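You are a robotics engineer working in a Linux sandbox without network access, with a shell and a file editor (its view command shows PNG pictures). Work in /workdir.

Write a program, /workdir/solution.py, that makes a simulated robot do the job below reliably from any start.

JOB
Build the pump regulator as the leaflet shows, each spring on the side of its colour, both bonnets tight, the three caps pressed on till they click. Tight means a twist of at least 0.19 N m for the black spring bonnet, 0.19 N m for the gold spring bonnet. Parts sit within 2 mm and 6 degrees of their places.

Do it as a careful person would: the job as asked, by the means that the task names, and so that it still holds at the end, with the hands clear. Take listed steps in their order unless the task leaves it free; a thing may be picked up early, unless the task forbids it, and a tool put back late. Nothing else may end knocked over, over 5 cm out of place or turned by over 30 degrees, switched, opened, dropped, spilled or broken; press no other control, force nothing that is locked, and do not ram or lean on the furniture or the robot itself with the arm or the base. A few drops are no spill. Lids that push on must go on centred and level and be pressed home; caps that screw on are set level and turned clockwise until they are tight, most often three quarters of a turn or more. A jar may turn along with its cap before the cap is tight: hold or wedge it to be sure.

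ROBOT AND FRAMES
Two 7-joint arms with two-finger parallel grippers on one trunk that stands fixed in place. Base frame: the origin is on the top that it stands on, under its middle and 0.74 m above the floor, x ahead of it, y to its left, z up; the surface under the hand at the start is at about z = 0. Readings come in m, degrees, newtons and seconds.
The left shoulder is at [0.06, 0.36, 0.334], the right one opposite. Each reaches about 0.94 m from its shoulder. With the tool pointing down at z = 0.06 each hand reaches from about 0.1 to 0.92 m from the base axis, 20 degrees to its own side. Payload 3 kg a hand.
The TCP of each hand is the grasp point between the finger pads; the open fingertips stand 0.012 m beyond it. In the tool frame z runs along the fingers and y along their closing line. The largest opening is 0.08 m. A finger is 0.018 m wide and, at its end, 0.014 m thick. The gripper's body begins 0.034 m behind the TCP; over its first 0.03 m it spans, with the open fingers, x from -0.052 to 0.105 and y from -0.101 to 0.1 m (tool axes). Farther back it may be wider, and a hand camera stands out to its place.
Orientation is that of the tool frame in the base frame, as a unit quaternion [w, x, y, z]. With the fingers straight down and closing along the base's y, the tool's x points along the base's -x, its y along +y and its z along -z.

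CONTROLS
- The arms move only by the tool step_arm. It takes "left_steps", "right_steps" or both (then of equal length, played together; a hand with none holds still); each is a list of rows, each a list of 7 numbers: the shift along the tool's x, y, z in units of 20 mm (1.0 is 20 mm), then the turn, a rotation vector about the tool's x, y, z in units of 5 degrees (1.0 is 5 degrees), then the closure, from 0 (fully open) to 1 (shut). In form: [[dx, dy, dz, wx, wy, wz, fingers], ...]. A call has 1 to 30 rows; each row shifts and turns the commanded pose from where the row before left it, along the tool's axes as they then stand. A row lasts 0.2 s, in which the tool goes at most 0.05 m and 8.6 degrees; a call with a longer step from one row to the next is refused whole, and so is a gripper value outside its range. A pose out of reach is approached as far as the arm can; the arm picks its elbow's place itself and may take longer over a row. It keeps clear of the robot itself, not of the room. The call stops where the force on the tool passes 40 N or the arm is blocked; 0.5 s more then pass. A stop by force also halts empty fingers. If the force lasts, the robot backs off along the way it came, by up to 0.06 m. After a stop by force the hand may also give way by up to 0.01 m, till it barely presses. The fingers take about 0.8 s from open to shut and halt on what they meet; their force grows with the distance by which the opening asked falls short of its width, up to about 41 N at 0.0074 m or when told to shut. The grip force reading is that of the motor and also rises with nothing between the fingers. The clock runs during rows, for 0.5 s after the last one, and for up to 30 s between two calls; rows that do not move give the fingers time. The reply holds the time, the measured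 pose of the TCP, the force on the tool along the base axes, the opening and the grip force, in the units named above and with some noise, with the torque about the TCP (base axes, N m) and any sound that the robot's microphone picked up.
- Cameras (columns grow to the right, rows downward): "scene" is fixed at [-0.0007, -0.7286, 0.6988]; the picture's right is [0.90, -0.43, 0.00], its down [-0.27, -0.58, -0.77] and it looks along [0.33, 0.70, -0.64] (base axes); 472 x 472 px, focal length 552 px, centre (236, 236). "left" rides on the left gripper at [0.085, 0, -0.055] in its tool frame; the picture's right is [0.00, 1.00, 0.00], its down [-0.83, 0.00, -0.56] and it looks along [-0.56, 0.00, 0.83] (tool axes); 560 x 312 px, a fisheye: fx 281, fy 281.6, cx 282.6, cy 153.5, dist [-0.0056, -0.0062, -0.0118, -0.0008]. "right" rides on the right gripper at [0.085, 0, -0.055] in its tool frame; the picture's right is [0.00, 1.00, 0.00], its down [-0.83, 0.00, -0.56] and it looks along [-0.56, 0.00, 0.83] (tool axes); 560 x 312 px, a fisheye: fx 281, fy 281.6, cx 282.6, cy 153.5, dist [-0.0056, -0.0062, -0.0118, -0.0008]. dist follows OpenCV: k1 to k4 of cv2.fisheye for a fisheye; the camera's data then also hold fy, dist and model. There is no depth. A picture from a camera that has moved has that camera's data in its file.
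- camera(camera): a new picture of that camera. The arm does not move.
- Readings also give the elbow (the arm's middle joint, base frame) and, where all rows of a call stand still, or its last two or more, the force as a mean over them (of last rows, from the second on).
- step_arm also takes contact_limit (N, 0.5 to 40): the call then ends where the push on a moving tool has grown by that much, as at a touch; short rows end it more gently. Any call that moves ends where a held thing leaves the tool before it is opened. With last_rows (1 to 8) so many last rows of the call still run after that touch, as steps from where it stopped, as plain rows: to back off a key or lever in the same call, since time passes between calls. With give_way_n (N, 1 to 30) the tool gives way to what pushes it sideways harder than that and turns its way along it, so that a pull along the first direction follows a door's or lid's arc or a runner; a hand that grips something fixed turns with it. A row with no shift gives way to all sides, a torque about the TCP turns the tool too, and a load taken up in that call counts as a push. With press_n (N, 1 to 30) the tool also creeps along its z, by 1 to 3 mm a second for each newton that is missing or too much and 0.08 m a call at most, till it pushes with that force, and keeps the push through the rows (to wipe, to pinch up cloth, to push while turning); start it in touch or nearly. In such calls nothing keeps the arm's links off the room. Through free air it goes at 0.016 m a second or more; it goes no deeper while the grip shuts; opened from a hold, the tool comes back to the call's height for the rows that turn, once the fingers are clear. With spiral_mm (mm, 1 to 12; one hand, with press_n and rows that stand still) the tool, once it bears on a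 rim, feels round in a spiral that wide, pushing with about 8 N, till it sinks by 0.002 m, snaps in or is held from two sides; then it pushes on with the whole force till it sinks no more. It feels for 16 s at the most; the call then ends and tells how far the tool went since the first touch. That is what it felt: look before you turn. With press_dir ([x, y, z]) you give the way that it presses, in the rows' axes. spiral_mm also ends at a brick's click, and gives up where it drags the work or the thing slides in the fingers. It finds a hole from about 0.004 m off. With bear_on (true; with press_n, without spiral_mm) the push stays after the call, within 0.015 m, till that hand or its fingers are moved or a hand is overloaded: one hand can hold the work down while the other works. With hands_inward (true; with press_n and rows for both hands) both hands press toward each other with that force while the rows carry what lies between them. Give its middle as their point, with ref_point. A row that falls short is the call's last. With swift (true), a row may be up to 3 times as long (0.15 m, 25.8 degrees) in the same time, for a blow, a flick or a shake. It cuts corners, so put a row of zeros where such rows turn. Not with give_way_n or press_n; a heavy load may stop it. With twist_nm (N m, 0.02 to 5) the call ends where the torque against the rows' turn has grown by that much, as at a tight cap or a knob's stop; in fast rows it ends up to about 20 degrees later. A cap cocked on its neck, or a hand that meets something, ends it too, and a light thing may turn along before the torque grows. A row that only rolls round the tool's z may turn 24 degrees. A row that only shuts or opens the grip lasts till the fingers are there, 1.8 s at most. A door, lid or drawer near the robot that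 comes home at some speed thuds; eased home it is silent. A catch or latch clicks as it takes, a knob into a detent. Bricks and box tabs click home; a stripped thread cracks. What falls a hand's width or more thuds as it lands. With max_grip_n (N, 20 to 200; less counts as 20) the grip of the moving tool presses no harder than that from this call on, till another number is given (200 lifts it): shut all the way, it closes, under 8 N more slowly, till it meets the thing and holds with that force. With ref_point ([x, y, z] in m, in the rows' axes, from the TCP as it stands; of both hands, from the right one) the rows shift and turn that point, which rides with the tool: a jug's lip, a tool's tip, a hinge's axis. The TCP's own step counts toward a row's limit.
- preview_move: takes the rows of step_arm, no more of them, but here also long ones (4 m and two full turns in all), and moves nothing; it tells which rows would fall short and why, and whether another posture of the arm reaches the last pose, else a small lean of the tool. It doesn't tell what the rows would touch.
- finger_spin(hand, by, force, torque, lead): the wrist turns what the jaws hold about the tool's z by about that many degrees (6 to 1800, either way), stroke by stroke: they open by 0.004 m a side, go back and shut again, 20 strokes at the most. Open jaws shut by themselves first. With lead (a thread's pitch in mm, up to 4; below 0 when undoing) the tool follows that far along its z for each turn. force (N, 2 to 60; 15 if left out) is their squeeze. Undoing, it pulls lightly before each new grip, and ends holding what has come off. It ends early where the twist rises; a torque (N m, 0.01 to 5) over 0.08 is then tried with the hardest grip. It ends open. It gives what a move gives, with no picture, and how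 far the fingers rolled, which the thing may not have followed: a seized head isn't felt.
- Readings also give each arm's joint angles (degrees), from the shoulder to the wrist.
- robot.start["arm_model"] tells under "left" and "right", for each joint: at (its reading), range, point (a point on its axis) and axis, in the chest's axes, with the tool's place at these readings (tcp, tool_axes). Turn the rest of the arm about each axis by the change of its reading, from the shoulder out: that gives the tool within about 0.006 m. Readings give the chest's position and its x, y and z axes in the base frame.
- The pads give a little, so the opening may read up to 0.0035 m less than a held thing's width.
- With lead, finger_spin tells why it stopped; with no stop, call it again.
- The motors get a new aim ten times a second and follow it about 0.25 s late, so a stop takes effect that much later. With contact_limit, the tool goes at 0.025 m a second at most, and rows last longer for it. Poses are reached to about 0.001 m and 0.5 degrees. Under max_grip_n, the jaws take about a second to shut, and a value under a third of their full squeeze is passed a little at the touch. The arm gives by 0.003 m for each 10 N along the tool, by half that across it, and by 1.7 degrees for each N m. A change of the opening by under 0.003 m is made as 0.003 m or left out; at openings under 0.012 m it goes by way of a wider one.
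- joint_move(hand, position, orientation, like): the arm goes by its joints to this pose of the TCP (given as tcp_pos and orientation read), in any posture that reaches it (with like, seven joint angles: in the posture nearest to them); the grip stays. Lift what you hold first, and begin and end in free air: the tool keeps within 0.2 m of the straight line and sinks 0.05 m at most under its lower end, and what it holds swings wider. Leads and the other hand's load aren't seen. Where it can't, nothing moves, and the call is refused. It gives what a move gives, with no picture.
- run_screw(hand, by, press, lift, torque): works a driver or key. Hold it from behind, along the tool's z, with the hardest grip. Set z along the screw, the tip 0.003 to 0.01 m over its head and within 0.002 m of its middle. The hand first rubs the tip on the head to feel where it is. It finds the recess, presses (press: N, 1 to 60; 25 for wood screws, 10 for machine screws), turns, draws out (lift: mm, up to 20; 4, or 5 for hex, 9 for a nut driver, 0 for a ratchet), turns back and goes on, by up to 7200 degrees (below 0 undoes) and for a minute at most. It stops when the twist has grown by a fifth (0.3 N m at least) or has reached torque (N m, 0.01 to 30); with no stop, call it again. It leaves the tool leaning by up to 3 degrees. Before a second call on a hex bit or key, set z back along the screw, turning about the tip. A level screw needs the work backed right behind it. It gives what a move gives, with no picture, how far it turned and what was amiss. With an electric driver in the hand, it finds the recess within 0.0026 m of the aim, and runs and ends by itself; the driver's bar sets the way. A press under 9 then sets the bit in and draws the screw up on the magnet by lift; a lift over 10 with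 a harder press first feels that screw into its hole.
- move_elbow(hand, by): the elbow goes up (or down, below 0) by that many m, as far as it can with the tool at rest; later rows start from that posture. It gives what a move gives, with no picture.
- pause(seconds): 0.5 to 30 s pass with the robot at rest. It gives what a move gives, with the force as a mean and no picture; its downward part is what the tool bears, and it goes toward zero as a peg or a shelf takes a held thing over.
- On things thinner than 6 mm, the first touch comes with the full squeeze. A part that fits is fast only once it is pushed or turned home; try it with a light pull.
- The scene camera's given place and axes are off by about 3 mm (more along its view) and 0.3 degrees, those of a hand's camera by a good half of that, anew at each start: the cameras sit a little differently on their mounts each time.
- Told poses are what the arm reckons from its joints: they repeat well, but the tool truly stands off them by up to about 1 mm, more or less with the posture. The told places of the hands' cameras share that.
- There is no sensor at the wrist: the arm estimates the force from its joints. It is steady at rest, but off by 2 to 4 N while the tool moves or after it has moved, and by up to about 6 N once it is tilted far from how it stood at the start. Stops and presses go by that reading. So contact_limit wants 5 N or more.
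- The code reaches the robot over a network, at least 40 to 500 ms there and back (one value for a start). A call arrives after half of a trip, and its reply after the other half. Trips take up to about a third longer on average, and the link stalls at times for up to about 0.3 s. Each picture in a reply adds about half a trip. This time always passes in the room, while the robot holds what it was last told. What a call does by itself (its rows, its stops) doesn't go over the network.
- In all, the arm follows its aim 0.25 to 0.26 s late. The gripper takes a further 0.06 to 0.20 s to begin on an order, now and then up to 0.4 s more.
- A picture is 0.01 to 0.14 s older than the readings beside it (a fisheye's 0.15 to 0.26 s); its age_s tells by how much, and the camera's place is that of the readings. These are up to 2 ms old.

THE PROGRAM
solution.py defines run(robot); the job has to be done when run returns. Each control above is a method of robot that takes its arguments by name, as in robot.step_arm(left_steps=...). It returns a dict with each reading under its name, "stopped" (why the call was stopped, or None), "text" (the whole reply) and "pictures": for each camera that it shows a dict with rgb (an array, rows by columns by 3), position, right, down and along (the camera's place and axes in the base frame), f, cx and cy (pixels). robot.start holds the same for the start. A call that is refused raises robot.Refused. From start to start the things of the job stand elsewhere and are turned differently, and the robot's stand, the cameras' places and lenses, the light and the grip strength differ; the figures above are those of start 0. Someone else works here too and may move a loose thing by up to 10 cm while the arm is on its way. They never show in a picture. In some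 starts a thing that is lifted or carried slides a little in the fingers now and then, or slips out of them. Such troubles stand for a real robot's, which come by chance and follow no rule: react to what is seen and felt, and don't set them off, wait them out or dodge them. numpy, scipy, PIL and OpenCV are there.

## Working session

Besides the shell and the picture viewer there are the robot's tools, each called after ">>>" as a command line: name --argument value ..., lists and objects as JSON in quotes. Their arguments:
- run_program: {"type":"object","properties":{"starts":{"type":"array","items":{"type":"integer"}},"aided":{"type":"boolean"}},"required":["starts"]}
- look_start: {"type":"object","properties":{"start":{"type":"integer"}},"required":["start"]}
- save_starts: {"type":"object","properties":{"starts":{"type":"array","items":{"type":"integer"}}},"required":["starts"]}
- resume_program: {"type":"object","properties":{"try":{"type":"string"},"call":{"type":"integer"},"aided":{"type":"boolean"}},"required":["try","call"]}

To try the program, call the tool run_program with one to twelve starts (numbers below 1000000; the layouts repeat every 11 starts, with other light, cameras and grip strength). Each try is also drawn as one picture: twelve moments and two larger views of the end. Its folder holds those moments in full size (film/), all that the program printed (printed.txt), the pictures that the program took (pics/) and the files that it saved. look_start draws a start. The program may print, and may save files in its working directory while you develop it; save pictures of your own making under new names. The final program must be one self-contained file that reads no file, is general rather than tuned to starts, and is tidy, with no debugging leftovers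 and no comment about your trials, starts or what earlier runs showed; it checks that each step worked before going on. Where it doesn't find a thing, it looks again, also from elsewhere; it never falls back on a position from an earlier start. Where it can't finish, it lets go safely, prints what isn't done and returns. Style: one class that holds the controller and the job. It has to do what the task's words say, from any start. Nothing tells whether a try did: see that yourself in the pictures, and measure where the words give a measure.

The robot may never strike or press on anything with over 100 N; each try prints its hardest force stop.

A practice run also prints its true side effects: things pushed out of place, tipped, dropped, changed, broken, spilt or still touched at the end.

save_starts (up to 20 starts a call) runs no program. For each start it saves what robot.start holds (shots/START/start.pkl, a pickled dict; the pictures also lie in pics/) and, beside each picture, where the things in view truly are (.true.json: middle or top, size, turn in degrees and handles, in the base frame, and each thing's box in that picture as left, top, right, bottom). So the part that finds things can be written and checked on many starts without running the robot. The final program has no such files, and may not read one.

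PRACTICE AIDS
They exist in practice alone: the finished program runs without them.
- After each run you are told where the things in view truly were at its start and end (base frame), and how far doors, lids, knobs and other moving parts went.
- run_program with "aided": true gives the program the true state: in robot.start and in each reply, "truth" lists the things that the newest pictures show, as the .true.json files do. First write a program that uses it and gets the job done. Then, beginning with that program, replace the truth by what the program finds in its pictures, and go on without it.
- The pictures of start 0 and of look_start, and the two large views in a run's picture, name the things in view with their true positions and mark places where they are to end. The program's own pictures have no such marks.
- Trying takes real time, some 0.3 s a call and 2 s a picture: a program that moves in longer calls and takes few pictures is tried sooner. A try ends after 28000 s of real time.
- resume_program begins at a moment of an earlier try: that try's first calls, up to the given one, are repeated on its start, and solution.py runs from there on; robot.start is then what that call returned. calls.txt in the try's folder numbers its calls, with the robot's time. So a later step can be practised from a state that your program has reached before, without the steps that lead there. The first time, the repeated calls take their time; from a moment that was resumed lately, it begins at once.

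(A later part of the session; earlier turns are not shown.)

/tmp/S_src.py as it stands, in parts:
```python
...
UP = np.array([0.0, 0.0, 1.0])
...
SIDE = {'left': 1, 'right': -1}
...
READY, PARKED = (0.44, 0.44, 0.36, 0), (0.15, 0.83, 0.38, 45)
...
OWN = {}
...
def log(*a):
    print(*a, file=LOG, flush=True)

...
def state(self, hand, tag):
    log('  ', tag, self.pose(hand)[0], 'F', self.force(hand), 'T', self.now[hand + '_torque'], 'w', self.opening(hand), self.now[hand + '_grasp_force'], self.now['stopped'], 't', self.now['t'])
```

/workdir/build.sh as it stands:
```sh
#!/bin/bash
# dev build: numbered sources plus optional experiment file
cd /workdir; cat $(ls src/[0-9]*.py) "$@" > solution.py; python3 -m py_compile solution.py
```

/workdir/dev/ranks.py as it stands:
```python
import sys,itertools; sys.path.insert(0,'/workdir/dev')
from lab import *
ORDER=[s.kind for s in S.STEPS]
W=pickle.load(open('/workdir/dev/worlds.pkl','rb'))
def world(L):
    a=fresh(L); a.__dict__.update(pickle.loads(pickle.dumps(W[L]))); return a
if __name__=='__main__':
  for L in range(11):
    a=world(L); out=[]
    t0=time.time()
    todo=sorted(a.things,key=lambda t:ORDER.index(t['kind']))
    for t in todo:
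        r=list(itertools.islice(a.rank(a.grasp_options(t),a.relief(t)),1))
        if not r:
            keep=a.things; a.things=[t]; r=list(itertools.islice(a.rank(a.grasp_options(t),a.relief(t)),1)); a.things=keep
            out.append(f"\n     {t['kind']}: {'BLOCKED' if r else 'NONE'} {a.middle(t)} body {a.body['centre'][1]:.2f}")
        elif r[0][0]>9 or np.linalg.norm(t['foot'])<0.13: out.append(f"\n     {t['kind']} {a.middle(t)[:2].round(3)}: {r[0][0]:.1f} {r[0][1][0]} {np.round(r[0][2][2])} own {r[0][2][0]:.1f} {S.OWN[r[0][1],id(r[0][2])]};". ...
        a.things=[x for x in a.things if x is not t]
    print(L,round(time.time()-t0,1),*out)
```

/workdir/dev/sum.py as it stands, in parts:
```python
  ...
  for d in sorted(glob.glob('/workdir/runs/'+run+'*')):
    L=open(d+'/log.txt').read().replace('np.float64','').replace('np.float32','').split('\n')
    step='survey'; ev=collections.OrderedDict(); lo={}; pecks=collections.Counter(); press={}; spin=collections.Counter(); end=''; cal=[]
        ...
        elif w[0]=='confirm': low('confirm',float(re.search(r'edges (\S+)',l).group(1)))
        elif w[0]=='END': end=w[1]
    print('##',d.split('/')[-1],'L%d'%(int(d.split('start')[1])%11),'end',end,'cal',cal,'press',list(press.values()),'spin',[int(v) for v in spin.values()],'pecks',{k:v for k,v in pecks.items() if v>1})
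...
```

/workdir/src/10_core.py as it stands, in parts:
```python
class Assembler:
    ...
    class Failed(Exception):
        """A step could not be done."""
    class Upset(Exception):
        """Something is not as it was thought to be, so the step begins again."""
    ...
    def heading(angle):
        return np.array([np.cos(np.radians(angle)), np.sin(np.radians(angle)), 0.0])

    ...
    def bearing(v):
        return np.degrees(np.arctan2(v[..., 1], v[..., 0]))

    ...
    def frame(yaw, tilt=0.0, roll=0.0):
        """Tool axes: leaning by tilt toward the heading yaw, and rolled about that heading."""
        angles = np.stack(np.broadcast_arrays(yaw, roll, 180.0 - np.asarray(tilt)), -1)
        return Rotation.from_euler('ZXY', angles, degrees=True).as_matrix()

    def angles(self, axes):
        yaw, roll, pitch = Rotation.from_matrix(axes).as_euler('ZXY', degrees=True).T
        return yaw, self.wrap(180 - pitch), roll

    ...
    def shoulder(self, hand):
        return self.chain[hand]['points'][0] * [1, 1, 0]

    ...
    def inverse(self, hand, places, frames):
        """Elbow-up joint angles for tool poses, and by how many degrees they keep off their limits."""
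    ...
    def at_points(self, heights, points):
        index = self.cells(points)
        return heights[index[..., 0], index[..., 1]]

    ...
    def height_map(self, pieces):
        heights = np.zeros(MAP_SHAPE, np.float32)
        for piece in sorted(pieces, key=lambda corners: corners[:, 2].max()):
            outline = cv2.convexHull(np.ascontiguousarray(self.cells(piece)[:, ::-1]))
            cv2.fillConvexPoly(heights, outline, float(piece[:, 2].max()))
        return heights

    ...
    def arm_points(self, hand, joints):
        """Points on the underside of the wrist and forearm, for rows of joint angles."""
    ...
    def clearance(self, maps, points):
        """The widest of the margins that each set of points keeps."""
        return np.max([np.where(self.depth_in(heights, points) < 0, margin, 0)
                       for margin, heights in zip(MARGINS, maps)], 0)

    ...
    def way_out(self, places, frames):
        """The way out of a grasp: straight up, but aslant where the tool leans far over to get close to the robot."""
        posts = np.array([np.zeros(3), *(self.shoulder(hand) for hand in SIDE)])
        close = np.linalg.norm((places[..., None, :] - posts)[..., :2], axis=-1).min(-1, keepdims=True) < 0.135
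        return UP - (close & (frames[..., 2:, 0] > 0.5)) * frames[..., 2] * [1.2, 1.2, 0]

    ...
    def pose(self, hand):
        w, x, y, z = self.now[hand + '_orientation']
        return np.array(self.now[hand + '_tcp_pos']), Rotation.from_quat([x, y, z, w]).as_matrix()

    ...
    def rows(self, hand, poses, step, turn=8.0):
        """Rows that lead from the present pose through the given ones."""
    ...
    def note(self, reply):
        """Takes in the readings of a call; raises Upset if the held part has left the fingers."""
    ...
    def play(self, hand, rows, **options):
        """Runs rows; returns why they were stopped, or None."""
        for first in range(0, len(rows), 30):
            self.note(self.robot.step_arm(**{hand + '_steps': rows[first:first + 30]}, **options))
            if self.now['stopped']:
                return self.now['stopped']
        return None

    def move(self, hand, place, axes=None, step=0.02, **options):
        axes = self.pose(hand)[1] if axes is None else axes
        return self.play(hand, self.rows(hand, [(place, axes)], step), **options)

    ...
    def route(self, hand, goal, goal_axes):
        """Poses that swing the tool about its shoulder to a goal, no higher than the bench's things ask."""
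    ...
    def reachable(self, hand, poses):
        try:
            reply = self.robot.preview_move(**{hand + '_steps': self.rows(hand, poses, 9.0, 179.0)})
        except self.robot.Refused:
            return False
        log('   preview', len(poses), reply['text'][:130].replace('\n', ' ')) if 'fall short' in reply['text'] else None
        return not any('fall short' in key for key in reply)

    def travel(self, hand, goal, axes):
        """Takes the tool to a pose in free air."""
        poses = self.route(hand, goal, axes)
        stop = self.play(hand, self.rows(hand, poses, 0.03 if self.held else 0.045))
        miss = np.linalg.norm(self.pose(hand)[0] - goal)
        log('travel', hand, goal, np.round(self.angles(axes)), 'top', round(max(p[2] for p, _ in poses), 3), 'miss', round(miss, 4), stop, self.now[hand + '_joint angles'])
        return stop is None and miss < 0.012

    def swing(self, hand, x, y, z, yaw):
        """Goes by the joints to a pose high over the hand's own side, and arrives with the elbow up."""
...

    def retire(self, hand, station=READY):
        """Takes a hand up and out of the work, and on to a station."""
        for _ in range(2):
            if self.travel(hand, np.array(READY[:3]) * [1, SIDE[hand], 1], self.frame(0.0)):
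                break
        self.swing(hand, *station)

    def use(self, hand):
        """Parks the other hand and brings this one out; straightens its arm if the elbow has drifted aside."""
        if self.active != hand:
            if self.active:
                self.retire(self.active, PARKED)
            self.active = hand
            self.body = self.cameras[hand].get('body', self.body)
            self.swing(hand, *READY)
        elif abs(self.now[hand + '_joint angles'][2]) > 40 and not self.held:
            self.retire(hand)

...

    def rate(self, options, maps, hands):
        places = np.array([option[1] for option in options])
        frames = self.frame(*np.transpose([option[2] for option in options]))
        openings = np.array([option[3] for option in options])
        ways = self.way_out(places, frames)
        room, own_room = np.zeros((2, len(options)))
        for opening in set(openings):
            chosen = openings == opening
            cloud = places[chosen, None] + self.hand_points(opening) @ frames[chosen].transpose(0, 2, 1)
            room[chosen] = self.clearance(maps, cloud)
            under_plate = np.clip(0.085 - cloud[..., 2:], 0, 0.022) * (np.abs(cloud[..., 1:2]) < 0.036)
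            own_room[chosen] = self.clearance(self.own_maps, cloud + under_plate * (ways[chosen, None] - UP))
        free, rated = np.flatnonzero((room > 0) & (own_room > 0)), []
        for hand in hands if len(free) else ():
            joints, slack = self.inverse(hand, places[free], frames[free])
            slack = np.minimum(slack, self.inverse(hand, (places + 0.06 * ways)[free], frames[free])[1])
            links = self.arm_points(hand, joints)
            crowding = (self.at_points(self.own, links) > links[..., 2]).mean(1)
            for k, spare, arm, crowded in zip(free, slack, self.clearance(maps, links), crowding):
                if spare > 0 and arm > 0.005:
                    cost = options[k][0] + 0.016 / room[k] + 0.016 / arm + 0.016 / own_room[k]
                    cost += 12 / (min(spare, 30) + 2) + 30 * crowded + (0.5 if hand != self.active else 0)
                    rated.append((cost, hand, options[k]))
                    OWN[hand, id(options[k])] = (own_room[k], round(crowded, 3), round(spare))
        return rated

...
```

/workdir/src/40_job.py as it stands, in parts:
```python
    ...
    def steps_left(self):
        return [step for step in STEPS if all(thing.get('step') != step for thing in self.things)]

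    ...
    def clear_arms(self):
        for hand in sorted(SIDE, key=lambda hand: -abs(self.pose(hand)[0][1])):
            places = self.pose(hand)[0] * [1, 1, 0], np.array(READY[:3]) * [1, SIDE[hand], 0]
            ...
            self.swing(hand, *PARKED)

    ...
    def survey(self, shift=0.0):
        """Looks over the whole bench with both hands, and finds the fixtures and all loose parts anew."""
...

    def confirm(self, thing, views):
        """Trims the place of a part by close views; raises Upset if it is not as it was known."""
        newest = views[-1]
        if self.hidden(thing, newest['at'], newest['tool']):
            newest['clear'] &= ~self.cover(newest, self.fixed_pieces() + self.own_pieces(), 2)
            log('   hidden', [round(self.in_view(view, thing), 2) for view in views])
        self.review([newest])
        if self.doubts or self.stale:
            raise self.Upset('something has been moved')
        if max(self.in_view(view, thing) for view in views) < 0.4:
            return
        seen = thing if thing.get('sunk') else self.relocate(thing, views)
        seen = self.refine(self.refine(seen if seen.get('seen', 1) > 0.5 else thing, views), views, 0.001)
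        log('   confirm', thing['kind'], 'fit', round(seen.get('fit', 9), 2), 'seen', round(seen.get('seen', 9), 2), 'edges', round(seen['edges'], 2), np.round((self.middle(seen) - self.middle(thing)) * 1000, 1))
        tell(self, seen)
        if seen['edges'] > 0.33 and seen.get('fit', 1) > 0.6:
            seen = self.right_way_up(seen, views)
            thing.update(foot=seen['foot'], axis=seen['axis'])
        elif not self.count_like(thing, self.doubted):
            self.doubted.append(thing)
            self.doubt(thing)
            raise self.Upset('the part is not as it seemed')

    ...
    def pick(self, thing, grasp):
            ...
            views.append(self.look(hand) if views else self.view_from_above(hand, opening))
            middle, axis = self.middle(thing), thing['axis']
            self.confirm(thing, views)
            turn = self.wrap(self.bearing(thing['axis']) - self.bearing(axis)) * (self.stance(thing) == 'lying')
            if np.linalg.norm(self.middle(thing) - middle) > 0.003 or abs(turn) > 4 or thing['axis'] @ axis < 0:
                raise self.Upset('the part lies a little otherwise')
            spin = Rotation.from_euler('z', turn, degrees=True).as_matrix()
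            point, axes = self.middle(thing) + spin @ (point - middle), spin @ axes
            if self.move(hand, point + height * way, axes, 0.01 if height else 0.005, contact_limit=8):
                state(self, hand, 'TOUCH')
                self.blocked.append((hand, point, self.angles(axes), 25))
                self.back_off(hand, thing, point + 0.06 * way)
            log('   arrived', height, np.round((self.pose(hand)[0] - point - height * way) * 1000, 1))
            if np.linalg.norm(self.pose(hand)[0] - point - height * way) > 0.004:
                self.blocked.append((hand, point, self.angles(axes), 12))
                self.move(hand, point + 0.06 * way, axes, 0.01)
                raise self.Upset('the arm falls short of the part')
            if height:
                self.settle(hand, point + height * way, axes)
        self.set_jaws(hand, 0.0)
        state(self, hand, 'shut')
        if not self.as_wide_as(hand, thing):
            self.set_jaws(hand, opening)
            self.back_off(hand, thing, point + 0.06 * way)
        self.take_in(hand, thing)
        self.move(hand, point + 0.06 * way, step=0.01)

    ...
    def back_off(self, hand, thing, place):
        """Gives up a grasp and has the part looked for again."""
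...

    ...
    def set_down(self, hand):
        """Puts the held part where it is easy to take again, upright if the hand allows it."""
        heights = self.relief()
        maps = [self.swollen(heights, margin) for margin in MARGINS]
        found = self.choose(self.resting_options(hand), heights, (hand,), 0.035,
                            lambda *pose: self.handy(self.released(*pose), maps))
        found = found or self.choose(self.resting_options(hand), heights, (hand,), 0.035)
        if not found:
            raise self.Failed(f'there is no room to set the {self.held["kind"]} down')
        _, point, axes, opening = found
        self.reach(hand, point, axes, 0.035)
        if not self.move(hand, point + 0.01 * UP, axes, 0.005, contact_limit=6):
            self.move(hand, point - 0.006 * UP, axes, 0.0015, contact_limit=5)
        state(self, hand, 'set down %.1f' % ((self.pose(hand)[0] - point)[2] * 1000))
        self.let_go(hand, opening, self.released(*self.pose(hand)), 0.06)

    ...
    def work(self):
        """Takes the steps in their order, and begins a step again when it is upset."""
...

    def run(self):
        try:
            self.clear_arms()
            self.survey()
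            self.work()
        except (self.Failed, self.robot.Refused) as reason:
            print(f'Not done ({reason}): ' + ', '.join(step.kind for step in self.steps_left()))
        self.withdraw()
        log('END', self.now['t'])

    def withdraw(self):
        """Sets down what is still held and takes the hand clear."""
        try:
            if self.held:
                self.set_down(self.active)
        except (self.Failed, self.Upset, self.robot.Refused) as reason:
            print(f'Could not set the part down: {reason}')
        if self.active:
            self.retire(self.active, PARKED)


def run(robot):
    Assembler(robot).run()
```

```bash
cd /workdir && sed -e 's/np.float64//g; s/np.float32//g' runs/028_start45/log.txt | awk '/===== gold/{f=1} /===== red tamper/{f=0} /===== green tamper/{f=1} f' | grep -v -E 'blob|holes|review|\[pic|^chosen|^travel|arrived 0.028' | cut -c1-170 | head -90
```

```text
===== gold spring bonnet -1 874.5
  try 19.2 right [ 0.2457 -0.0109  0.0423] [-12.  10.   0.] 0.08 ((0.016), (0.0), 12)
   elbow [-43.5, -10.8, 111.1, 158.3, 0.7, 16.1, 79.1] 881.7
   confirm gold spring bonnet fit 0.98 seen 0.96 edges 0.74 [1.4 0.5 0. ]
         truth gold spring bonnet lying [ 0.246  -0.0157  0.0194] err [1.  1.3 0.4] tilt 89 age 0
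   confirm gold spring bonnet fit 0.98 seen 0.96 edges 0.69 [0.4 0.1 0. ]
         truth gold spring bonnet lying [ 0.2463 -0.0157  0.0194] err [1.3 1.3 0.4] tilt 89 age 0
   arrived 0.0 [ 0.4  0.3 -0.4]
   shut [ 0.2473 -0.0099  0.0418] F [-3.   0.3 -0.2] T [0.08, -0.12, 0.01] w 0.0718 44.2 None t 891.2
  try 6.7 right [ 0.4007 -0.2952  0.027 ] [300. -61.   0.] 0.08 ((0.016), (0.0), 35)
   set down -1.8 [ 0.3999 -0.2949  0.0252] F [-1.2  0.3 -4.2] T [-0.1, -0.07, -0.18] w 0.0718 44.1 stopped in row 11 (right hand): the force on the tool changed by as muc
swing right [-77.8, -13.7, -1.2, 126.6, -0.4, 67.2, -34.1] None 915.2
swing left [-11.7, -29.4, -0.2, 143.7, -0.1, 65.8, -11.9] None 917.9
  try 3.9 left [ 0.3713 -0.2875  0.0197] [-149.  -39.    0.] 0.063 ((0.016), (0.0), 35)
   confirm gold spring bonnet fit 0.98 seen 0.94 edges 0.69 [-0.9 -1.5  0. ]
         truth gold spring bonnet lying [ 0.3833 -0.2811  0.0194] err [-0.7 -1.1 -0.6] tilt 89 age 0
   confirm gold spring bonnet fit 0.98 seen 0.95 edges 0.66 [-0.1  0.1  0. ]
         truth gold spring bonnet lying [ 0.3831 -0.281   0.0194] err [-0.9 -1.  -0.6] tilt 89 age 0
   arrived 0.0 [-0.6 -0.5 -0.3]
   shut [ 0.3696 -0.2891  0.0193] F [ 0.5  1.7 -1.1] T [-0.13, 0.07, -0.08] w 0.0389 43.6 None t 937.2
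  try 6.2 left [ 0.1748 -0.2103  0.0578] [240.  50.   0.] 0.0549 ((0.016), (0.0), 15)
  try 6.5 left [ 0.1397 -0.1398  0.0578] [150.  50.   0.] 0.0549 ((0.016), (0.0), 53)
  try 6.6 left [ 0.1398 -0.1047  0.0578] [120.  50.   0.] 0.0549 ((0.016), (0.0), 39)
  try 6.6 left [ 0.1397 -0.1048  0.0578] [150.  50.   0.] 0.0549 ((0.016), (0.0), 50)
  try 6.8 left [ 0.1398 -0.0697  0.0578] [120.  50.   0.] 0.0549 ((0.016), (0.0), 37)
  try 7.0 left [ 0.175  -0.0696  0.0578] [90. 50.  0.] 0.0549 ((0.016), (0.0), 22)
  try 7.2 left [ 0.1746 -0.21    0.0578] [180.  50.   0.] 0.0549 ((0.016), (0.0), 56)
  try 7.3 left [ 0.175  -0.1046  0.0578] [90. 50.  0.] 0.0549 ((0.011), (0.0), 22)
  try 7.4 left [ 0.14   -0.0696  0.0578] [90. 50.  0.] 0.0549 ((0.016), (0.0), 24)
  try 7.4 left [0.3148 0.1047 0.0578] [240.  50.   0.] 0.0549 ((0.016), (0.0), 18)
   elbow [-7.0, 10.0, 34.4, 155.3, 70.8, 47.3, -157.0] 950.0
   set down 1.4 [0.3143 0.1042 0.0592] F [-0.6  0.1 -4.5] T [0.03, 0.39, -0.08] w 0.0385 43.2 stopped in row 8 (left hand): the force on the tool changed by as much as wa
swing left [-78.9, -13.8, -0.1, 126.7, 0.0, 67.2, -34.0] None 965.0
swing right [-11.3, -29.3, -0.7, 143.6, -0.2, 66.0, -11.7] None 968.4
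  try 3.9 right [0.3146 0.1043 0.064 ] [40  0  0] 0.055 ((0.016), (0.0), 42)
   elbow [50.3, 17.1, 10.6, 131.6, -6.8, 31.8, 26.4] 975.8
   confirm gold spring bonnet fit 0.93 seen 0.77 edges 0.81 [-1.6 -2.2  0. ]
         truth gold spring bonnet upright [0.3129 0.1021 0.042 ] err [-1.1 -0.9  0. ] tilt 0 age 0
   confirm gold spring bonnet fit 0.93 seen 0.8 edges 0.72 [-0. -0.  0.]
         truth gold spring bonnet upright [0.3129 0.1021 0.042 ] err [-1.1 -0.9  0. ] tilt 0 age 0
   arrived 0.0 [-0.1  0.2  0.1]
   shut [0.313  0.1022 0.0643] F [-1.6 -0.2  0.3] T [0.07, -0.15, 0.15] w 0.0385 44.3 None t 987.8
  try 3.9 right [ 0.3194 -0.1186  0.1993] [0. 0. 0.] 0.0505 ((0.016), (0.0), 11)
   sits gold spring bonnet 0.7 [ 0.  -0.3 -0.2] w 0.0385 0.0385
         truth gold spring bonnet upright [ 0.3194 -0.1184  0.2024] err [-0.6 -0.4  0.4] tilt 1 age 0
   shows spring guide 0.59 [(0.82)]
   peck (0, 0) sunk 58.4 of 51.0 [ 0.3194 -0.1186  0.1379] F [-0.8  1.2 -3.9] T [0.07, -0.08, 0.19] w 0.0385 43.8 stopped in row 4 (right hand): the force on the tool cha
   spin 720.0 [ 0.3195 -0.1183  0.134 ] F [-0.4  0.8 -1.2] T [0.09, -0.09, 0.06] w 0.0585 0.0 None t 1056.5
   spin 675.0 [ 0.3196 -0.1188  0.1299] F [-1.3  0.5 -0.8] T [0.06, -0.09, 0.24] w 0.0588 0.1 the twist at the wrist rose to the torque asked for t 1121.0
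   twist [ 0.3198 -0.1189  0.1299] F [-1.1  1.  -1.4] T [0.12, 0.08, 0.02] w 0.0389 43.3 stopped in row 3 (right hand): the torque grew by the amount asked; the commanded
===== green tamper cap -1 1160.8
swing right [-78.1, -13.8, -1.0, 126.8, -0.2, 67.0, -34.1] None 1169.0
swing left [-11.4, -29.4, -0.5, 143.7, -0.2, 65.9, -11.6] None 1172.5
  try 5.2 left [ 0.1001 -0.21    0.017 ] [230   0   0] 0.041 ((0.007), (0.0), 52)
  try 5.2 left [ 0.1001 -0.21    0.017 ] [270   0   0] 0.041 ((0.007), (0.0), 52)
  try 6.4 left [ 0.1032 -0.2074  0.017 ] [220   0   0] 0.041 ((0.007), (0.0), 51)
  try 6.4 left [ 0.1021 -0.2065  0.017 ] [240   0   0] 0.041 ((0.007), (0.0), 51)
   elbow [59.7, 30.4, 25.0, 122.3, -24.2, 32.1, -17.7] 1182.5
   confirm green tamper cap fit 0.98 seen 0.98 edges 0.9 [1.7 0.1 0. ]
         truth green tamper cap upright [ 0.1018 -0.2099  0.009 ] err [-0.2 -0.9  0. ] tilt 0 age 0
   hollow -1.38
   confirm green tamper cap fit 0.97 seen 0.98 edges 0.88 [-0.1 -0.2  0. ]
         truth green tamper cap upright [ 0.1017 -0.21    0.009 ] err [-0.3 -1.   0. ] tilt 0 age 0
   hollow -2.77
   arrived 0.0 [0.3 0.7 0.2]
   shut [ 0.1039 -0.206   0.0174] F [-0.1  0.2  0.8] T [0.04, 0.13, -0.04] w 0.0237 43.7 None t 1190.6
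  try 4.7 left [ 0.315  -0.1183  0.1714] [ 0. -0.  0.] 0.035699999999999996 ((0.016), (0.0), 45)
   heard thud
LOST green tamper cap [ 0.2287 -0.167   0.1618] stopped in row 14 (left hand): the held thing left the tool; the commanded pose is now the measured one
UPSET the part has slipped out
look round [ 0.2287 -0.167   0.1618]
  try 3.4 left [ 0.1987 -0.167   0.14  ] [0 0 0] 0.08 ((0.016), (0.0), 44)
  try 3.4 left [ 0.2437 -0.193   0.14  ] [120   0   0] 0.08 ((0.016), (0.0), 41)
swing left [-11.4, -29.6, -0.4, 143.9, -0.2, 65.4, -11.9] None 1220.4
  try 3.4 left [ 0.2437 -0.141   0.14  ] [240   0   0] 0.08 ((0.016), (0.0), 43)
   hollow 2.97
         truth green tamper cap inverted [ 0.2133 -0.1789  0.009 ] err [-0.7 -0.9  0. ] tilt 180 age 0
  try 4.5 left [ 0.2133 -0.1789  0.017 ] [320  33   0] 0.041 ((0.016), (0.015), 17)
   elbow [121.3, 38.6, -51.3, 132.0, -58.4, -8.3, 103.6] 1233.6
   confirm green tamper cap fit 0.95 seen 0.97 edges 0.87 [ 1.4 -0.7  0. ]
         truth green tamper cap inverted [ 0.2147 -0.1795  0.009 ] err [ 0.7 -1.5  0. ] tilt 180 age 0
   hollow -1.06
   confirm green tamper cap fit 0.96 seen 0.98 edges 0.7 [ 0.4 -0.4  0. ]
         truth green tamper cap inverted [ 0.2151 -0.1799  0.009 ] err [ 1.1 -1.9  0. ] tilt 180 age 0
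   hollow -1.05
   arrived 0.0 [-0.   0.7 10.6]
UPSET the arm falls short of the part
swing left [-11.3, -29.5, -0.5, 143.8, -0.3, 65.8, -11.7] None 1253.5
  try 4.7 left [ 0.2121 -0.1794  0.0167] [170 -48   0] 0.041 ((0.011), (0.03), 49)
   elbow [56.1, 32.3, 28.8, 124.0, -90.2, 58.3, -36.3] 1262.9
```

```bash
cd /workdir && python3 - <<'EOF'
p='src/10_core.py'
s=open(p).read()
s=s.replace('''        """Runs rows; returns why they were stopped, or None."""
        for first in range(0, len(rows), 30):
            self.note(self.robot.step_arm(**{hand + '_steps': rows[first:first + 30]}, **options))
            if self.now['stopped']:
                return self.now['stopped']
        return None
''','''        """Runs rows; returns why they ended early, or None."""
        for first in range(0, len(rows), 30):
            self.note(self.robot.step_arm(**{hand + '_steps': rows[first:first + 30]}, **options))
            reason = self.now['stopped'] or next((key for key in self.now if 'out of reach' in key), None)
            if reason:
                return reason
        return None
''')
old=s[s.index("    def retire(self"):s.index("    def use(self")]
new='''    def retire(self, hand, station=READY):
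        """Takes a hand up and out of the work, straight up and leaning if its wrist is caught, and on to a station."""
        at, tool = self.pose(hand)
        hinge = self.heading(self.bearing(at - self.shoulder(hand)) - 90)
        goals = [(np.array(READY[:3]) * [1, SIDE[hand], 1], self.frame(0.0))]
        goals += [(at * [1, 1, 0] + 0.42 * UP, Rotation.from_rotvec(lean * hinge, degrees=True).as_matrix() @ tool)
                  for lean in (0, 20, -20, 40, -40)]
        for goal in goals:
            if self.reachable(hand, self.route(hand, *goal)) and self.travel(hand, *goal):
                break
        else:
            self.move(hand, self.pose(hand)[0] * [1, 1, 0] + 0.42 * UP)
        if self.pose(hand)[0][2] < 0.32:
            raise self.Failed(f'the {hand} arm finds no way out')
        self.swing(hand, *station)

'''
s=s.replace(old,new)
s=s.replace('''            joints, slack = self.inverse(hand, places[free], frames[free])
            slack = np.minimum(slack, self.inverse(hand, (places + 0.06 * ways)[free], frames[free])[1])
            links = self.arm_points(hand, joints)
            crowding = (self.at_points(self.own, links) > links[..., 2]).mean(1)
            for k, spare, arm, crowded in zip(free, slack, self.clearance(maps, links), crowding):
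                if spare > 0 and arm > 0.005:
                    cost = options[k][0] + 0.016 / room[k] + 0.016 / arm + 0.016 / own_room[k]
                    cost += 12 / (min(spare, 30) + 2) + 30 * crowded + (0.5 if hand != self.active else 0)
                    rated.append((cost, hand, options[k]))
                    OWN[hand, id(options[k])] = (own_room[k], round(crowded, 3), round(spare))
''','''            joints, slack = self.inverse(hand, places[free], frames[free])
            slack = np.minimum(slack, self.inverse(hand, (places + 0.06 * ways)[free], frames[free])[1])
            links = self.arm_points(hand, joints)
            crowding = (self.at_points(self.own, links) > links[..., 2]).mean(1)
            strain = 30 * crowding + np.clip(16 - np.degrees(joints[:, 5]), 0, 30) / 6 + 0.5 * (hand != self.active)
            for k, spare, arm, extra, jj in zip(free, slack, self.clearance(maps, links), strain, joints):
                if spare > 0 and arm > 0.005:
                    cost = options[k][0] + 0.016 / room[k] + 0.016 / arm + 0.016 / own_room[k]
                    rated.append((cost + 12 / (min(spare, 30) + 2) + extra, hand, options[k]))
                    OWN[hand, id(options[k])] = (own_room[k], round(extra, 1), round(spare), round(np.degrees(jj[5])))
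''')
s=s.replace('''    def rate(self, options, maps, hands):
''','''    def rate(self, options, maps, hands):
        """Adds to the options' costs what comes of little room, joints near their ends and a stretched wrist."""
''')
open(p,'w').write(s)

p='src/40_job.py'
s=open(p).read()
s=s.replace('''    def confirm(self, thing, views):''','''    def close_in(self, hand, point, axes, height, step, limit):
        """Feels its way to some height over a pose; tells whether it met anything; backs out if the arm falls short."""
        way = self.way_out(point, axes)
        self.move(hand, point + height * way, axes, step, contact_limit=limit)
        log('   arrived', height, np.round((self.pose(hand)[0] - point - height * way) * 1000, 1))
        if not self.now['stopped'] and np.linalg.norm(self.pose(hand)[0] - point - height * way) > 0.004:
            self.blocked.append((hand, point, self.angles(axes), 12))
            self.move(hand, point + 0.06 * way, axes, 0.01)
            raise self.Upset('the arm falls short')
        return bool(self.now['stopped'])

    def confirm(self, thing, views):''')
old=s[s.index("            if self.move(hand, point + height * way, axes, 0.01 if"):s.index("            if height:\n")]
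new='''            if self.close_in(hand, point, axes, height, 0.01 if height else 0.005, 8):
                state(self, hand, 'TOUCH')
                self.blocked.append((hand, point, self.angles(axes), 25))
                self.back_off(hand, thing, point + 0.06 * way)
'''
s=s.replace(old,new)
s=s.replace('''        if not self.move(hand, point + 0.01 * UP, axes, 0.005, contact_limit=6):
            self.move(hand, point - 0.006 * UP, axes, 0.0015, contact_limit=5)
''','''        if not self.close_in(hand, point, axes, 0.01, 0.005, 6):
            self.close_in(hand, point, axes, -0.006, 0.0015, 5)
''')
s=s.replace('''        except (self.Failed, self.Upset, self.robot.Refused) as reason:
            print(f'Could not set the part down: {reason}')
        if self.active:
            self.retire(self.active, PARKED)
''','''        except (self.Failed, self.Upset, self.robot.Refused) as reason:
            print(f'Could not set the part down: {reason}')
        if self.active:
            self.retire(self.active, PARKED)
''')
open(p,'w').write(s)
EOF
python3 -c "
from scipy.spatial.transform import Rotation; import scipy; print(scipy.__version__, Rotation.from_rotvec([0,0,90],degrees=True).as_rotvec())"; ./build.sh; timeout 550 python3 dev/ranks.py
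```

```text
1.16.1 [0.         0.         1.57079633]
0 6.4 
     damping jet [ 0.085 -0.011]: 17.7 l [350 -41   0] own 10.4 ((0.004), (0.5), 31, 45); 
     spring guide [ 0.38  -0.009]: 9.9 l [0 0 0] own 3.0 ((0.016), (0.5), 35, 16); 
     gold spring bonnet [0.206 0.022]: 12.6 r [-12. -27.  -8.] own 5.8 ((0.016), (0.5), 31, 36); 
     green tamper cap [ 0.257 -0.074]: 12.3 l [180 -10   0] own 6.0 ((0.016), (1.6), 31, 9);
1 5.4 
     spring seat [0.088 0.245]: 15.1 r [320 -56   0] own 8.7 ((0.007), (0.5), 46, 20); 
     black spring bonnet [ 0.488 -0.313]: 12.6 l [-33.  20.  15.] own 7.4 ((0.016), (0.5), 27, 46); 
     gold spring bonnet [ 0.245 -0.015]: 19.2 l [-192.    0.    0.] own 13.0 ((0.016), (1.4), 20, 11);
2 8.6 
     damping jet [0.263 0.041]: 12.9 r [180   0   0] own 1.2 ((0.016), (1.3), 27, 11); 
     jet cap [0.132 0.244]: 10.7 r [160  18   0] own 5.5 ((0.007), (0.5), 58, 27); 
     green regulator spring [0.198 0.535]: 11.4 l [ 50 -33   0] own 6.8 ((0.016), (0.5), 9, 39); 
     spring guide [0.382 0.195]: 9.9 r [0 0 0] own 3.0 ((0.016), (0.5), 56, 33); 
     red tamper cap [0.022 0.205]: 13.1 r [80  0  0] own 1.2 ((0.002), (1.5), 50, 23); 
     green tamper cap [0.256 0.193]: 11.7 r [180 -10   0] own 4.8 ((0.016), (0.5), 53, 22);
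3 5.0 
     jet cap [0.116 0.007]: 11.9 r [200  33   0] own 6.8 ((0.007), (0.5), 28, 42); 
     gold spring bonnet [0.092 0.179]: 12.5 r [ 79. -20.  15.] own 5.6 ((0.004), (0.5), 60, 54);
4 6.3 
     spring guide [0.267 0.166]: 12.6 r [ 0 18  0] own 5.5 ((0.016), (0.5), 20, 19); 
     spring guide [0.362 0.43 ]: 9.4 l [200   0   0] own 0.0 ((0.016), (3.6), 2, -3); 
     black spring bonnet [ 0.34  -0.022]: 14.2 l [-7. 20. 15.] own 3.2 ((0.016), (0.5), 23, 23); 
     red tamper cap [0.306 0.253]: 14.8 r [ 90 -33   0] own 8.0 ((0.016), (0.5), 30, 90);
5 5.6 
     spring seat [ 0.019 -0.115]: 9.1 l [90  0  0] own 1.2 ((0.007), (2.8), 33, 14); 
     spring guide [0.128 0.033]: 10.4 r [240  10   0] own 4.8 ((0.007), (0.9), 24, 22); 
     green tamper cap [ 0.319 -0.093]: 12.9 l [270 -10   0] own 6.0 ((0.016), (0.5), 49, 33);
6 7.5 
     damping jet [0.241 0.151]: 13.6 r [140 -33   0] own 6.8 ((0.016), (0.5), 58, 50); 
     spring seat [0.245 0.04 ]: 9.2 r [170   0   0] own 1.2 ((0.016), (1.6), 26, 9); 
     spring guide [0.289 0.502]: 10.4 l [210  18   0] own 5.5 ((0.016), (0.5), 7, 22); 
     gold spring bonnet [0.401 0.099]: 18.2 r [-23.   0.   0.] own 13.0 ((0.016), (0.5), 42, 27); 
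     green tamper cap [0.104 0.005]: 13.3 l [  0 -50   0] own 8.2 ((0.007), (0.5), 31, 52);
7 6.3 
     damping jet [0.316 0.008]: 14.8 l [280 -33   0] own 8.0 ((0.016), (0.5), 48, 56); 
     jet cap [0.146 0.434]: 15.0 l [ 40 -56   0] own 8.7 ((0.011), (0.5), 9, 52); 
     spring seat [0.241 0.084]: 10.0 r [170 -18   0] own 5.5 ((0.016), (0.7), 34, 15); 
     green regulator spring [0.261 0.175]: 9.4 r [180   0   0] own 4.2 ((0.016), (0.5), 51, 25);
8 4.6 
     spring seat [0.398 0.054]: 13.1 l [340 -18   0] own 6.2 ((0.016), (0.5), 41, 37); 
     black spring bonnet [0.399 0.135]: 9.1 r [ 76. -45. -15.] own 2.2 ((0.016), (0.5), 34, 96); 
     gold spring bonnet [0.237 0.007]: 19.0 r [165. -20.   0.] own 15.0 ((0.016), (0.5), 20, 17);
9 4.4 
     damping jet [ 0.379 -0.05 ]: 12.4 l [180  18   0] own 5.5 ((0.016), (0.5), 50, 39); 
     spring guide [0.31  0.058]: 10.9 r [70  0  0] own 0.0 ((0.016), (0.6), 34, 16);
10 4.9 
     green regulator spring [0.279 0.477]: 11.4 l [180  26   0] own 6.2 ((0.016), (0.5), 7, 31); 
     spring guide [0.38  0.092]: 9.9 r [0 0 0] own 3.0 ((0.016), (0.5), 48, 23); 
     black spring bonnet [ 0.391 -0.034]: 16.6 l [-83.  20.  -8.] own 3.8 ((0.016), (2.4), 36, 5);
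```

```bash
cd /workdir && python3 - <<'EOF'
p='src/40_job.py'
s=open(p).read()
old=s[s.index("    def run(self):"):s.index("def run(robot):")]
new='''    def run(self):
        """Does the job; where it cannot, it says what is left and lets go safely."""
        try:
            self.clear_arms()
            self.survey()
            self.work()
        except (self.Failed, self.robot.Refused) as reason:
            print(f'Not done ({reason}): ' + ', '.join(step.kind for step in self.steps_left()))
        self.withdraw()
        log('END', self.now['t'])

    def withdraw(self):
        """Sets down what is still held and takes the hand clear."""
        for _ in range(3):
            try:
                if self.held:
                    self.set_down(self.active)
                if self.active:
                    self.retire(self.active, PARKED)
                return
            except (self.Failed, self.Upset, self.robot.Refused) as reason:
                print(f'The hand is not clear yet: {reason}')


'''
s=s.replace(old,new)
open(p,'w').write(s)
EOF
sed -i "s/elif w\[0\]=='END': end=w\[1\]/elif w[0]=='END': end=w[1]\n        if 'passed its limit' in l and not l.strip().startswith('['): add('FORCE '+w[0]+' '+re.search(r'limit at (\\\\d+)',l).group(1) if re.search(r'limit at (\\\\d+)',l) else '')/" dev/sum.py; python3 dev/sum.py 028_start49; ./build.sh
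```

```text
## 028_start49 L5 end 1348.8 cal [0.71, 0.77] press ['23', '23'] spin [1482, 1396] pecks {}
   low {'shows spool': 0.47, 'sits guide': 0.35, 'sits bonnet': 0.46}
    damping jet 0 : slid -3.7
    pressure spool 1 : FORCE spiral 40
    spring seat -1 : slid -4.5
    spring guide 1 : FORCE peck 46
    spring guide -1 : set0.2, LOST, has slipped out, LR, set1.5, is not as it seemed, LR, TRAVEL miss 0.3894 None [30.5, 15.7, 10.3, 114.6, 161.7, -32.9, -143.6], TRAVEL miss 0.3861 None [30.0, 14.6, 10.6, 115.2, 162.0, -32.8, -144.0], SWING, FORCE swing 67, set-0.9
    black spring bonnet 1 : set0.5, slid -1.8
```

>>> run_program --starts '[52,53,54,55,56,57,58,60]' --aided true

```text
start 52: the program ran to its end; ended at 1173 s after 626 calls; force stops 1, the hardest at 75 N; side effects: none; picture: runs/030_start52/film.png
truly, at the start (base frame, m): pressure spool middle [0.225, -0.211, 0.033], turned -83.0 degrees; spring seat middle [0.376, 0.257, 0.008], turned 117.0 degrees; red regulator spring middle [0.345, -0.161, 0.018], turned 70.0 degrees; spring guide middle [0.357, -0.355, 0.011], turned 172.0 degrees; flow spool middle [0.316, 0.276, 0.027], turned -5.0 degrees; spring seat middle [0.399, 0.053, 0.008], turned 66.0 degrees; green regulator spring middle [0.335, 0.159, 0.018], turned 35.0 degrees; spring guide middle [0.168, 0.147, 0.011], turned 124.0 degrees; damping jet middle [0.209, 0.107, 0.009], turned -105.0 degrees; black spring bonnet middle [0.399, 0.134, 0.017], turned -104.0 degrees; red tamper cap middle [0.229, 0.147, 0.009], turned -116.0 degrees; gold spring bonnet middle [0.237, 0.007, 0.019], turned -105.0 degrees; green tamper cap middle [0.376, -0.245, 0.009], turned -94.0 degrees; jet cap middle [0.171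, -0.02, 0.012], turned 14.0 degrees; regulator leaflet middle [0.567, 0.135, 0.133], turned -94.0 degrees
truly, at the end (base frame, m): black spring bonnet middle [0.32, 0.078, 0.109], turned 136.0 degrees; red tamper cap middle [0.32, 0.078, 0.148], turned -116.0 degrees; gold spring bonnet middle [0.32, -0.018, 0.109], turned -32.0 degrees; green tamper cap middle [0.32, -0.018, 0.148], turned -94.0 degrees; jet cap middle [0.32, 0.03, 0.071], turned 173.0 degrees; valve coil middle [0.364, -0.86, 0.022], turned -90.0 degrees; valve coil middle [0.364, -0.935, 0.022], turned -90.0 degrees

start 53: the program ran to its end; ended at 1176 s after 665 calls; force stops 0; side effects: none; picture: runs/030_start53/film.png
truly, at the start (base frame, m): pressure spool middle [0.173, -0.227, 0.033], turned -76.0 degrees; spring seat middle [0.114, 0.199, 0.008], turned -68.0 degrees; red regulator spring middle [0.159, -0.062, 0.018], turned -148.0 degrees; spring guide middle [0.13, -0.151, 0.011], turned 72.0 degrees; flow spool middle [0.379, 0.071, 0.027], turned 73.0 degrees; spring seat middle [0.277, -0.261, 0.008], turned 24.0 degrees; green regulator spring middle [0.252, 0.025, 0.018], turned 27.0 degrees; spring guide middle [0.309, 0.058, 0.011], turned -119.0 degrees; damping jet middle [0.379, -0.05, 0.009], turned -115.0 degrees; black spring bonnet middle [0.452, -0.343, 0.017], turned 59.0 degrees; red tamper cap middle [0.161, 0.177, 0.009], turned 148.0 degrees; gold spring bonnet middle [0.424, 0.233, 0.019], turned 97.0 degrees; green tamper cap middle [0.113, -0.081, 0.009], turned 158.0 degrees; jet cap middle [0.421, 0.029, 0.012], turned -164.0 degrees; regulator leaflet middle [0.574, -0.039, 0.133], turned -88.0 degrees
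truly, at the end (base frame, m): pressure spool middle [0.173, -0.227, 0.033], turned -76.0 degrees; spring seat middle [0.114, 0.199, 0.008], turned -68.0 degrees; red regulator spring middle [0.159, -0.062, 0.018], turned -148.0 degrees; spring guide middle [0.13, -0.151, 0.011], turned 72.0 degrees; flow spool middle [0.379, 0.071, 0.027], turned 73.0 degrees; spring seat middle [0.277, -0.261, 0.008], turned 24.0 degrees; green regulator spring middle [0.252, 0.025, 0.018], turned 27.0 degrees; spring guide middle [0.309, 0.058, 0.011], turned -119.0 degrees; black spring bonnet middle [0.452, -0.343, 0.017], turned 59.0 degrees; red tamper cap middle [0.161, 0.177, 0.009], turned 148.0 degrees; gold spring bonnet middle [0.424, 0.233, 0.019], turned 97.0 degrees; green tamper cap middle [0.113, -0.081, 0.009], turned 158.0 degrees; jet cap middle [0.523, 0.276, 0.011], turned -50.0 degrees; valve coil middle [0.364, -0.96, 0.022], turned -90.0 degrees
Not done (the jet cap could not be fitted): jet cap, pressure spool, flow spool, spring seat, spring seat, red regulator spring, green regulator spring, spring guide, spring guide, black spring bonnet, gold spring bonnet, red tamper cap, green tamper cap

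start 54: the program ran to its end; ended at 1106 s after 600 calls; force stops 6, the hardest at 60 N; side effects: none; picture: runs/030_start54/film.png
truly, at the start (base frame, m): pressure spool middle [0.249, 0.015, 0.033], turned -104.0 degrees; spring seat middle [0.121, 0.085, 0.008], turned -143.0 degrees; red regulator spring middle [0.335, -0.071, 0.018], turned -73.0 degrees; spring guide middle [0.192, 0.12, 0.011], turned -51.0 degrees; flow spool middle [0.296, 0.329, 0.027], turned 151.0 degrees; spring seat middle [0.345, -0.357, 0.008], turned 9.0 degrees; green regulator spring middle [0.279, 0.476, 0.018], turned -141.0 degrees; spring guide middle [0.38, 0.091, 0.011], turned 5.0 degrees; black spring bonnet middle [0.39, -0.034, 0.017], turned -83.0 degrees; red tamper cap middle [0.11, 0.207, 0.009], turned -79.0 degrees; gold spring bonnet middle [0.358, 0.425, 0.019], turned 152.0 degrees; green tamper cap middle [0.375, -0.163, 0.009], turned 2.0 degrees; jet cap middle [0.394, 0.222, 0.012], turned -16.0 degrees; regulator leaflet middle [0.577, 0.132, 0.133], turned -91.0 degrees; right spool carrier middle [0.23, 0.32, 0.009], turned -90.0 degrees
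truly, at the end (base frame, m): spring seat middle [0.32, 0.033, 0.086], turned -102.0 degrees; green regulator spring middle [0.321, 0.033, 0.105], turned 174.0 degrees; spring guide middle [0.321, 0.033, 0.122], turned 6.0 degrees; black spring bonnet middle [0.32, 0.128, 0.109], turned -103.0 degrees; red tamper cap middle [0.11, 0.207, 0.009], turned -79.0 degrees; gold spring bonnet middle [0.32, 0.032, 0.115], turned -90.0 degrees; green tamper cap middle [0.375, -0.163, 0.009], turned 2.0 degrees; jet cap middle [0.32, 0.08, 0.071], turned -15.0 degrees; valve coil middle [0.364, -0.81, 0.022], turned -90.0 degrees; valve coil middle [0.364, -0.885, 0.022], turned -90.0 degrees; valve coil middle [0.364, -0.96, 0.022], turned -90.0 degrees
Not done (the gold spring bonnet does not get tight): gold spring bonnet, red tamper cap, green tamper cap

start 55: the program ran to its end; ended at 1466 s after 778 calls; force stops 0; side effects: none; picture: runs/030_start55/film.png
truly, at the start (base frame, m): pressure spool middle [0.358, -0.251, 0.033], turned -116.0 degrees; red regulator spring middle [0.407, -0.116, 0.018], turned -119.0 degrees; spring guide middle [0.38, -0.009, 0.011], turned 116.0 degrees; flow spool middle [0.124, 0.191, 0.027], turned -9.0 degrees; spring seat middle [0.384, -0.433, 0.008], turned -42.0 degrees; green regulator spring middle [0.345, 0.261, 0.018], turned -58.0 degrees; spring guide middle [0.511, 0.268, 0.011], turned -91.0 degrees; damping jet middle [0.087, -0.01, 0.009], turned 144.0 degrees; black spring bonnet middle [0.281, -0.265, 0.018], turned -162.0 degrees; red tamper cap middle [0.283, 0.082, 0.009], turned 28.0 degrees; gold spring bonnet middle [0.208, 0.021, 0.019], turned 168.0 degrees; green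 tamper cap middle [0.257, -0.073, 0.009], turned -119.0 degrees; jet cap middle [0.304, 0.132, 0.012], turned 30.0 degrees; regulator leaflet middle [0.578, -0.131, 0.133], turned -92.0 degrees; left spool carrier middle [0.336, -0.295, 0.009], turned -116.0 degrees
truly, at the end (base frame, m): red regulator spring middle [0.407, -0.116, 0.018], turned -119.0 degrees; spring guide middle [0.38, -0.009, 0.011], turned 116.0 degrees; flow spool middle [0.346, 0.101, 0.027], turned -25.0 degrees; spring seat middle [0.384, -0.433, 0.008], turned -42.0 degrees; green regulator spring middle [0.345, 0.261, 0.018], turned -58.0 degrees; spring guide middle [0.511, 0.268, 0.011], turned -91.0 degrees; black spring bonnet middle [0.281, -0.265, 0.018], turned -162.0 degrees; red tamper cap middle [0.283, 0.082, 0.009], turned 28.0 degrees; jet cap middle [0.32, -0.07, 0.071], turned -83.0 degrees; valve coil middle [0.364, -0.96, 0.022], turned -90.0 degrees
Not done (the flow spool could not be fitted): flow spool, spring seat, spring seat, red regulator spring, green regulator spring, spring guide, spring guide, black spring bonnet, gold spring bonnet, red tamper cap, green tamper cap

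start 56: the program ran to its end; ended at 1524 s after 647 calls; force stops 0; side effects: none; picture: runs/030_start56/film.png
truly, at the start (base frame, m): pressure spool middle [0.254, -0.275, 0.033], turned -102.0 degrees; spring seat middle [0.089, 0.244, 0.008], turned 95.0 degrees; red regulator spring middle [0.09, -0.102, 0.018], turned -136.0 degrees; spring guide middle [0.137, -0.095, 0.011], turned -70.0 degrees; flow spool middle [0.385, -0.065, 0.027], turned 112.0 degrees; spring seat middle [0.371, -0.368, 0.008], turned 28.0 degrees; green regulator spring middle [0.311, 0.34, 0.018], turned -76.0 degrees; spring guide middle [0.249, -0.165, 0.011], turned -31.0 degrees; damping jet middle [0.222, -0.125, 0.009], turned -103.0 degrees; black spring bonnet middle [0.485, -0.312, 0.017], turned -33.0 degrees; red tamper cap middle [0.093, 0.165, 0.009], turned 47.0 degrees; gold spring bonnet middle [0.245, -0.017, 0.019], turned 78.0 degrees; green tamper cap middle [0.102, -0.209, 0.009], turned 111.0 degrees; jet cap middle [0.165, 0.067, 0.012], turned -22.0 degrees; regulator leaflet middle [0.534, -0.001, 0.133], turned -92.0 degrees; left spool carrier middle [0.243, -0.324, 0.009], turned -102.0 degrees
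truly, at the end (base frame, m): black spring bonnet middle [0.32, -0.022, 0.109], turned 76.0 degrees; red tamper cap middle [0.32, -0.022, 0.148], turned -57.0 degrees; gold spring bonnet middle [0.32, -0.118, 0.109], turned -106.0 degrees; green tamper cap middle [0.32, -0.118, 0.148], turned -140.0 degrees; jet cap middle [0.32, -0.07, 0.071], turned 88.0 degrees; valve coil middle [0.363, -0.96, 0.022], turned -90.0 degrees

start 57: the program ran to its end; ended at 1265 s after 710 calls; force stops 4, the hardest at 63 N; side effects: none; picture: runs/030_start57/film.png
truly, at the start (base frame, m): pressure spool middle [0.23, -0.06, 0.033], turned -90.0 degrees; red regulator spring middle [0.285, -0.187, 0.018], turned -39.0 degrees; spring guide middle [0.424, -0.199, 0.011], turned 77.0 degrees; spring seat middle [0.205, 0.194, 0.008], turned -112.0 degrees; green regulator spring middle [0.198, 0.535, 0.018], turned 116.0 degrees; spring guide middle [0.382, 0.195, 0.011], turned 126.0 degrees; damping jet middle [0.263, 0.042, 0.009], turned 145.0 degrees; black spring bonnet middle [0.328, -0.052, 0.017], turned -137.0 degrees; gold spring bonnet middle [0.411, 0.423, 0.019], turned -17.0 degrees; green tamper cap middle [0.256, 0.193, 0.009], turned 107.0 degrees; jet cap middle [0.133, 0.244, 0.012], turned -94.0 degrees; regulator leaflet middle [0.564, 0.136, 0.133], turned -92.0 degrees; right spool carrier middle [0.23, 0.37, 0.009], turned -90.0 degrees; left spool carrier middle [0.23, -0.11, 0.009], turned -90.0 degrees
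truly, at the end (base frame, m): black spring bonnet middle [0.32, 0.178, 0.109], turned -131.0 degrees; red tamper cap middle [0.32, 0.178, 0.148], turned -89.0 degrees; jet cap middle [0.32, 0.13, 0.071], turned 156.0 degrees; valve coil middle [0.363, -0.835, 0.022], turned -90.0 degrees; valve coil middle [0.363, -0.76, 0.022], turned -90.0 degrees; valve coil middle [0.363, -0.91, 0.022], turned -90.0 degrees

start 58: the program ran to its end; ended at 549 s after 477 calls; force stops 0; side effects: rg seat green is still touched; picture: runs/030_start58/film.png
truly, at the start (base frame, m): pressure spool middle [0.259, -0.068, 0.033], turned -85.0 degrees; spring seat middle [0.228, 0.122, 0.008], turned -83.0 degrees; red regulator spring middle [0.41, -0.045, 0.018], turned 111.0 degrees; spring guide middle [0.323, -0.289, 0.011], turned 54.0 degrees; flow spool middle [0.296, 0.258, 0.027], turned 115.0 degrees; spring seat middle [0.202, -0.202, 0.008], turned -116.0 degrees; green regulator spring middle [0.176, 0.069, 0.018], turned -104.0 degrees; spring guide middle [0.478, 0.278, 0.011], turned 43.0 degrees; damping jet middle [0.155, 0.019, 0.009], turned -60.0 degrees; black spring bonnet middle [0.401, -0.235, 0.017], turned -135.0 degrees; red tamper cap middle [0.368, 0.312, 0.009], turned 65.0 degrees; gold spring bonnet middle [0.094, 0.179, 0.019], turned -101.0 degrees; green tamper cap middle [0.195, -0.09, 0.009], turned 111.0 degrees; regulator leaflet middle [0.56, 0.029, 0.133], turned -91.0 degrees; left spool carrier middle [0.263, -0.118, 0.009], turned -85.0 degrees
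truly, at the end (base frame, m): spring guide middle [0.323, -0.289, 0.011], turned 54.0 degrees; spring seat middle [0.166, -0.254, 0.1], turned -114.0 degrees; black spring bonnet middle [0.401, -0.235, 0.017], turned -135.0 degrees; green tamper cap middle [0.195, -0.09, 0.009], turned 111.0 degrees; left spool carrier middle [0.263, -0.118, 0.009], turned -85.0 degrees; valve coil middle [0.364, -0.835, 0.022], turned -90.0 degrees; valve coil middle [0.364, -0.76, 0.022], turned -90.0 degrees; valve coil middle [0.364, -0.91, 0.022], turned -90.0 degrees
Not done (the left arm finds no way out): spring seat, spring seat, red regulator spring, green regulator spring, spring guide, spring guide, black spring bonnet, gold spring bonnet, red tamper cap, green tamper cap
The hand is not clear yet: the left arm finds no way out
The hand is not clear yet: the left arm finds no way out
The hand is not clear yet: the left arm finds no way out

start 60: the program ran to its end; ended at 1514 s after 801 calls; force stops 0; side effects: none; picture: runs/030_start60/film.png
truly, at the start (base frame, m): pressure spool middle [0.098, -0.094, 0.033], turned -92.0 degrees; spring seat middle [0.212, 0.038, 0.008], turned 122.0 degrees; red regulator spring middle [0.208, 0.094, 0.018], turned -122.0 degrees; spring guide middle [0.246, -0.24, 0.011], turned -9.0 degrees; flow spool middle [0.434, 0.412, 0.027], turned -11.0 degrees; spring seat middle [0.02, -0.116, 0.008], turned -58.0 degrees; green regulator spring middle [0.052, 0.199, 0.018], turned 143.0 degrees; spring guide middle [0.129, 0.032, 0.011], turned 46.0 degrees; damping jet middle [0.068, 0.116, 0.009], turned 5.0 degrees; black spring bonnet middle [0.446, -0.382, 0.017], turned 49.0 degrees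; red tamper cap middle [0.377, 0.358, 0.009], turned -30.0 degrees; gold spring bonnet middle [0.363, 0.21, 0.019], turned -112.0 degrees; green tamper cap middle [0.319, -0.093, 0.009], turned -54.0 degrees; jet cap middle [0.389, 0.004, 0.012], turned -16.0 degrees; regulator leaflet middle [0.568, 0.018, 0.133], turned -89.0 degrees
truly, at the end (base frame, m): pressure spool middle [0.213, 0.011, 0.006], turned -34.0 degrees; black spring bonnet middle [0.32, 0.078, 0.109], turned 39.0 degrees; red tamper cap middle [0.32, 0.078, 0.148], turned 180.0 degrees; gold spring bonnet middle [0.32, -0.018, 0.109], turned -44.0 degrees; green tamper cap middle [0.32, -0.018, 0.148], turned -154.0 degrees; jet cap middle [0.32, 0.03, 0.071], turned -7.0 degrees; valve coil middle [0.363, -0.86, 0.022], turned -90.0 degrees; valve coil middle [0.363, -0.935, 0.022], turned -90.0 degrees
```

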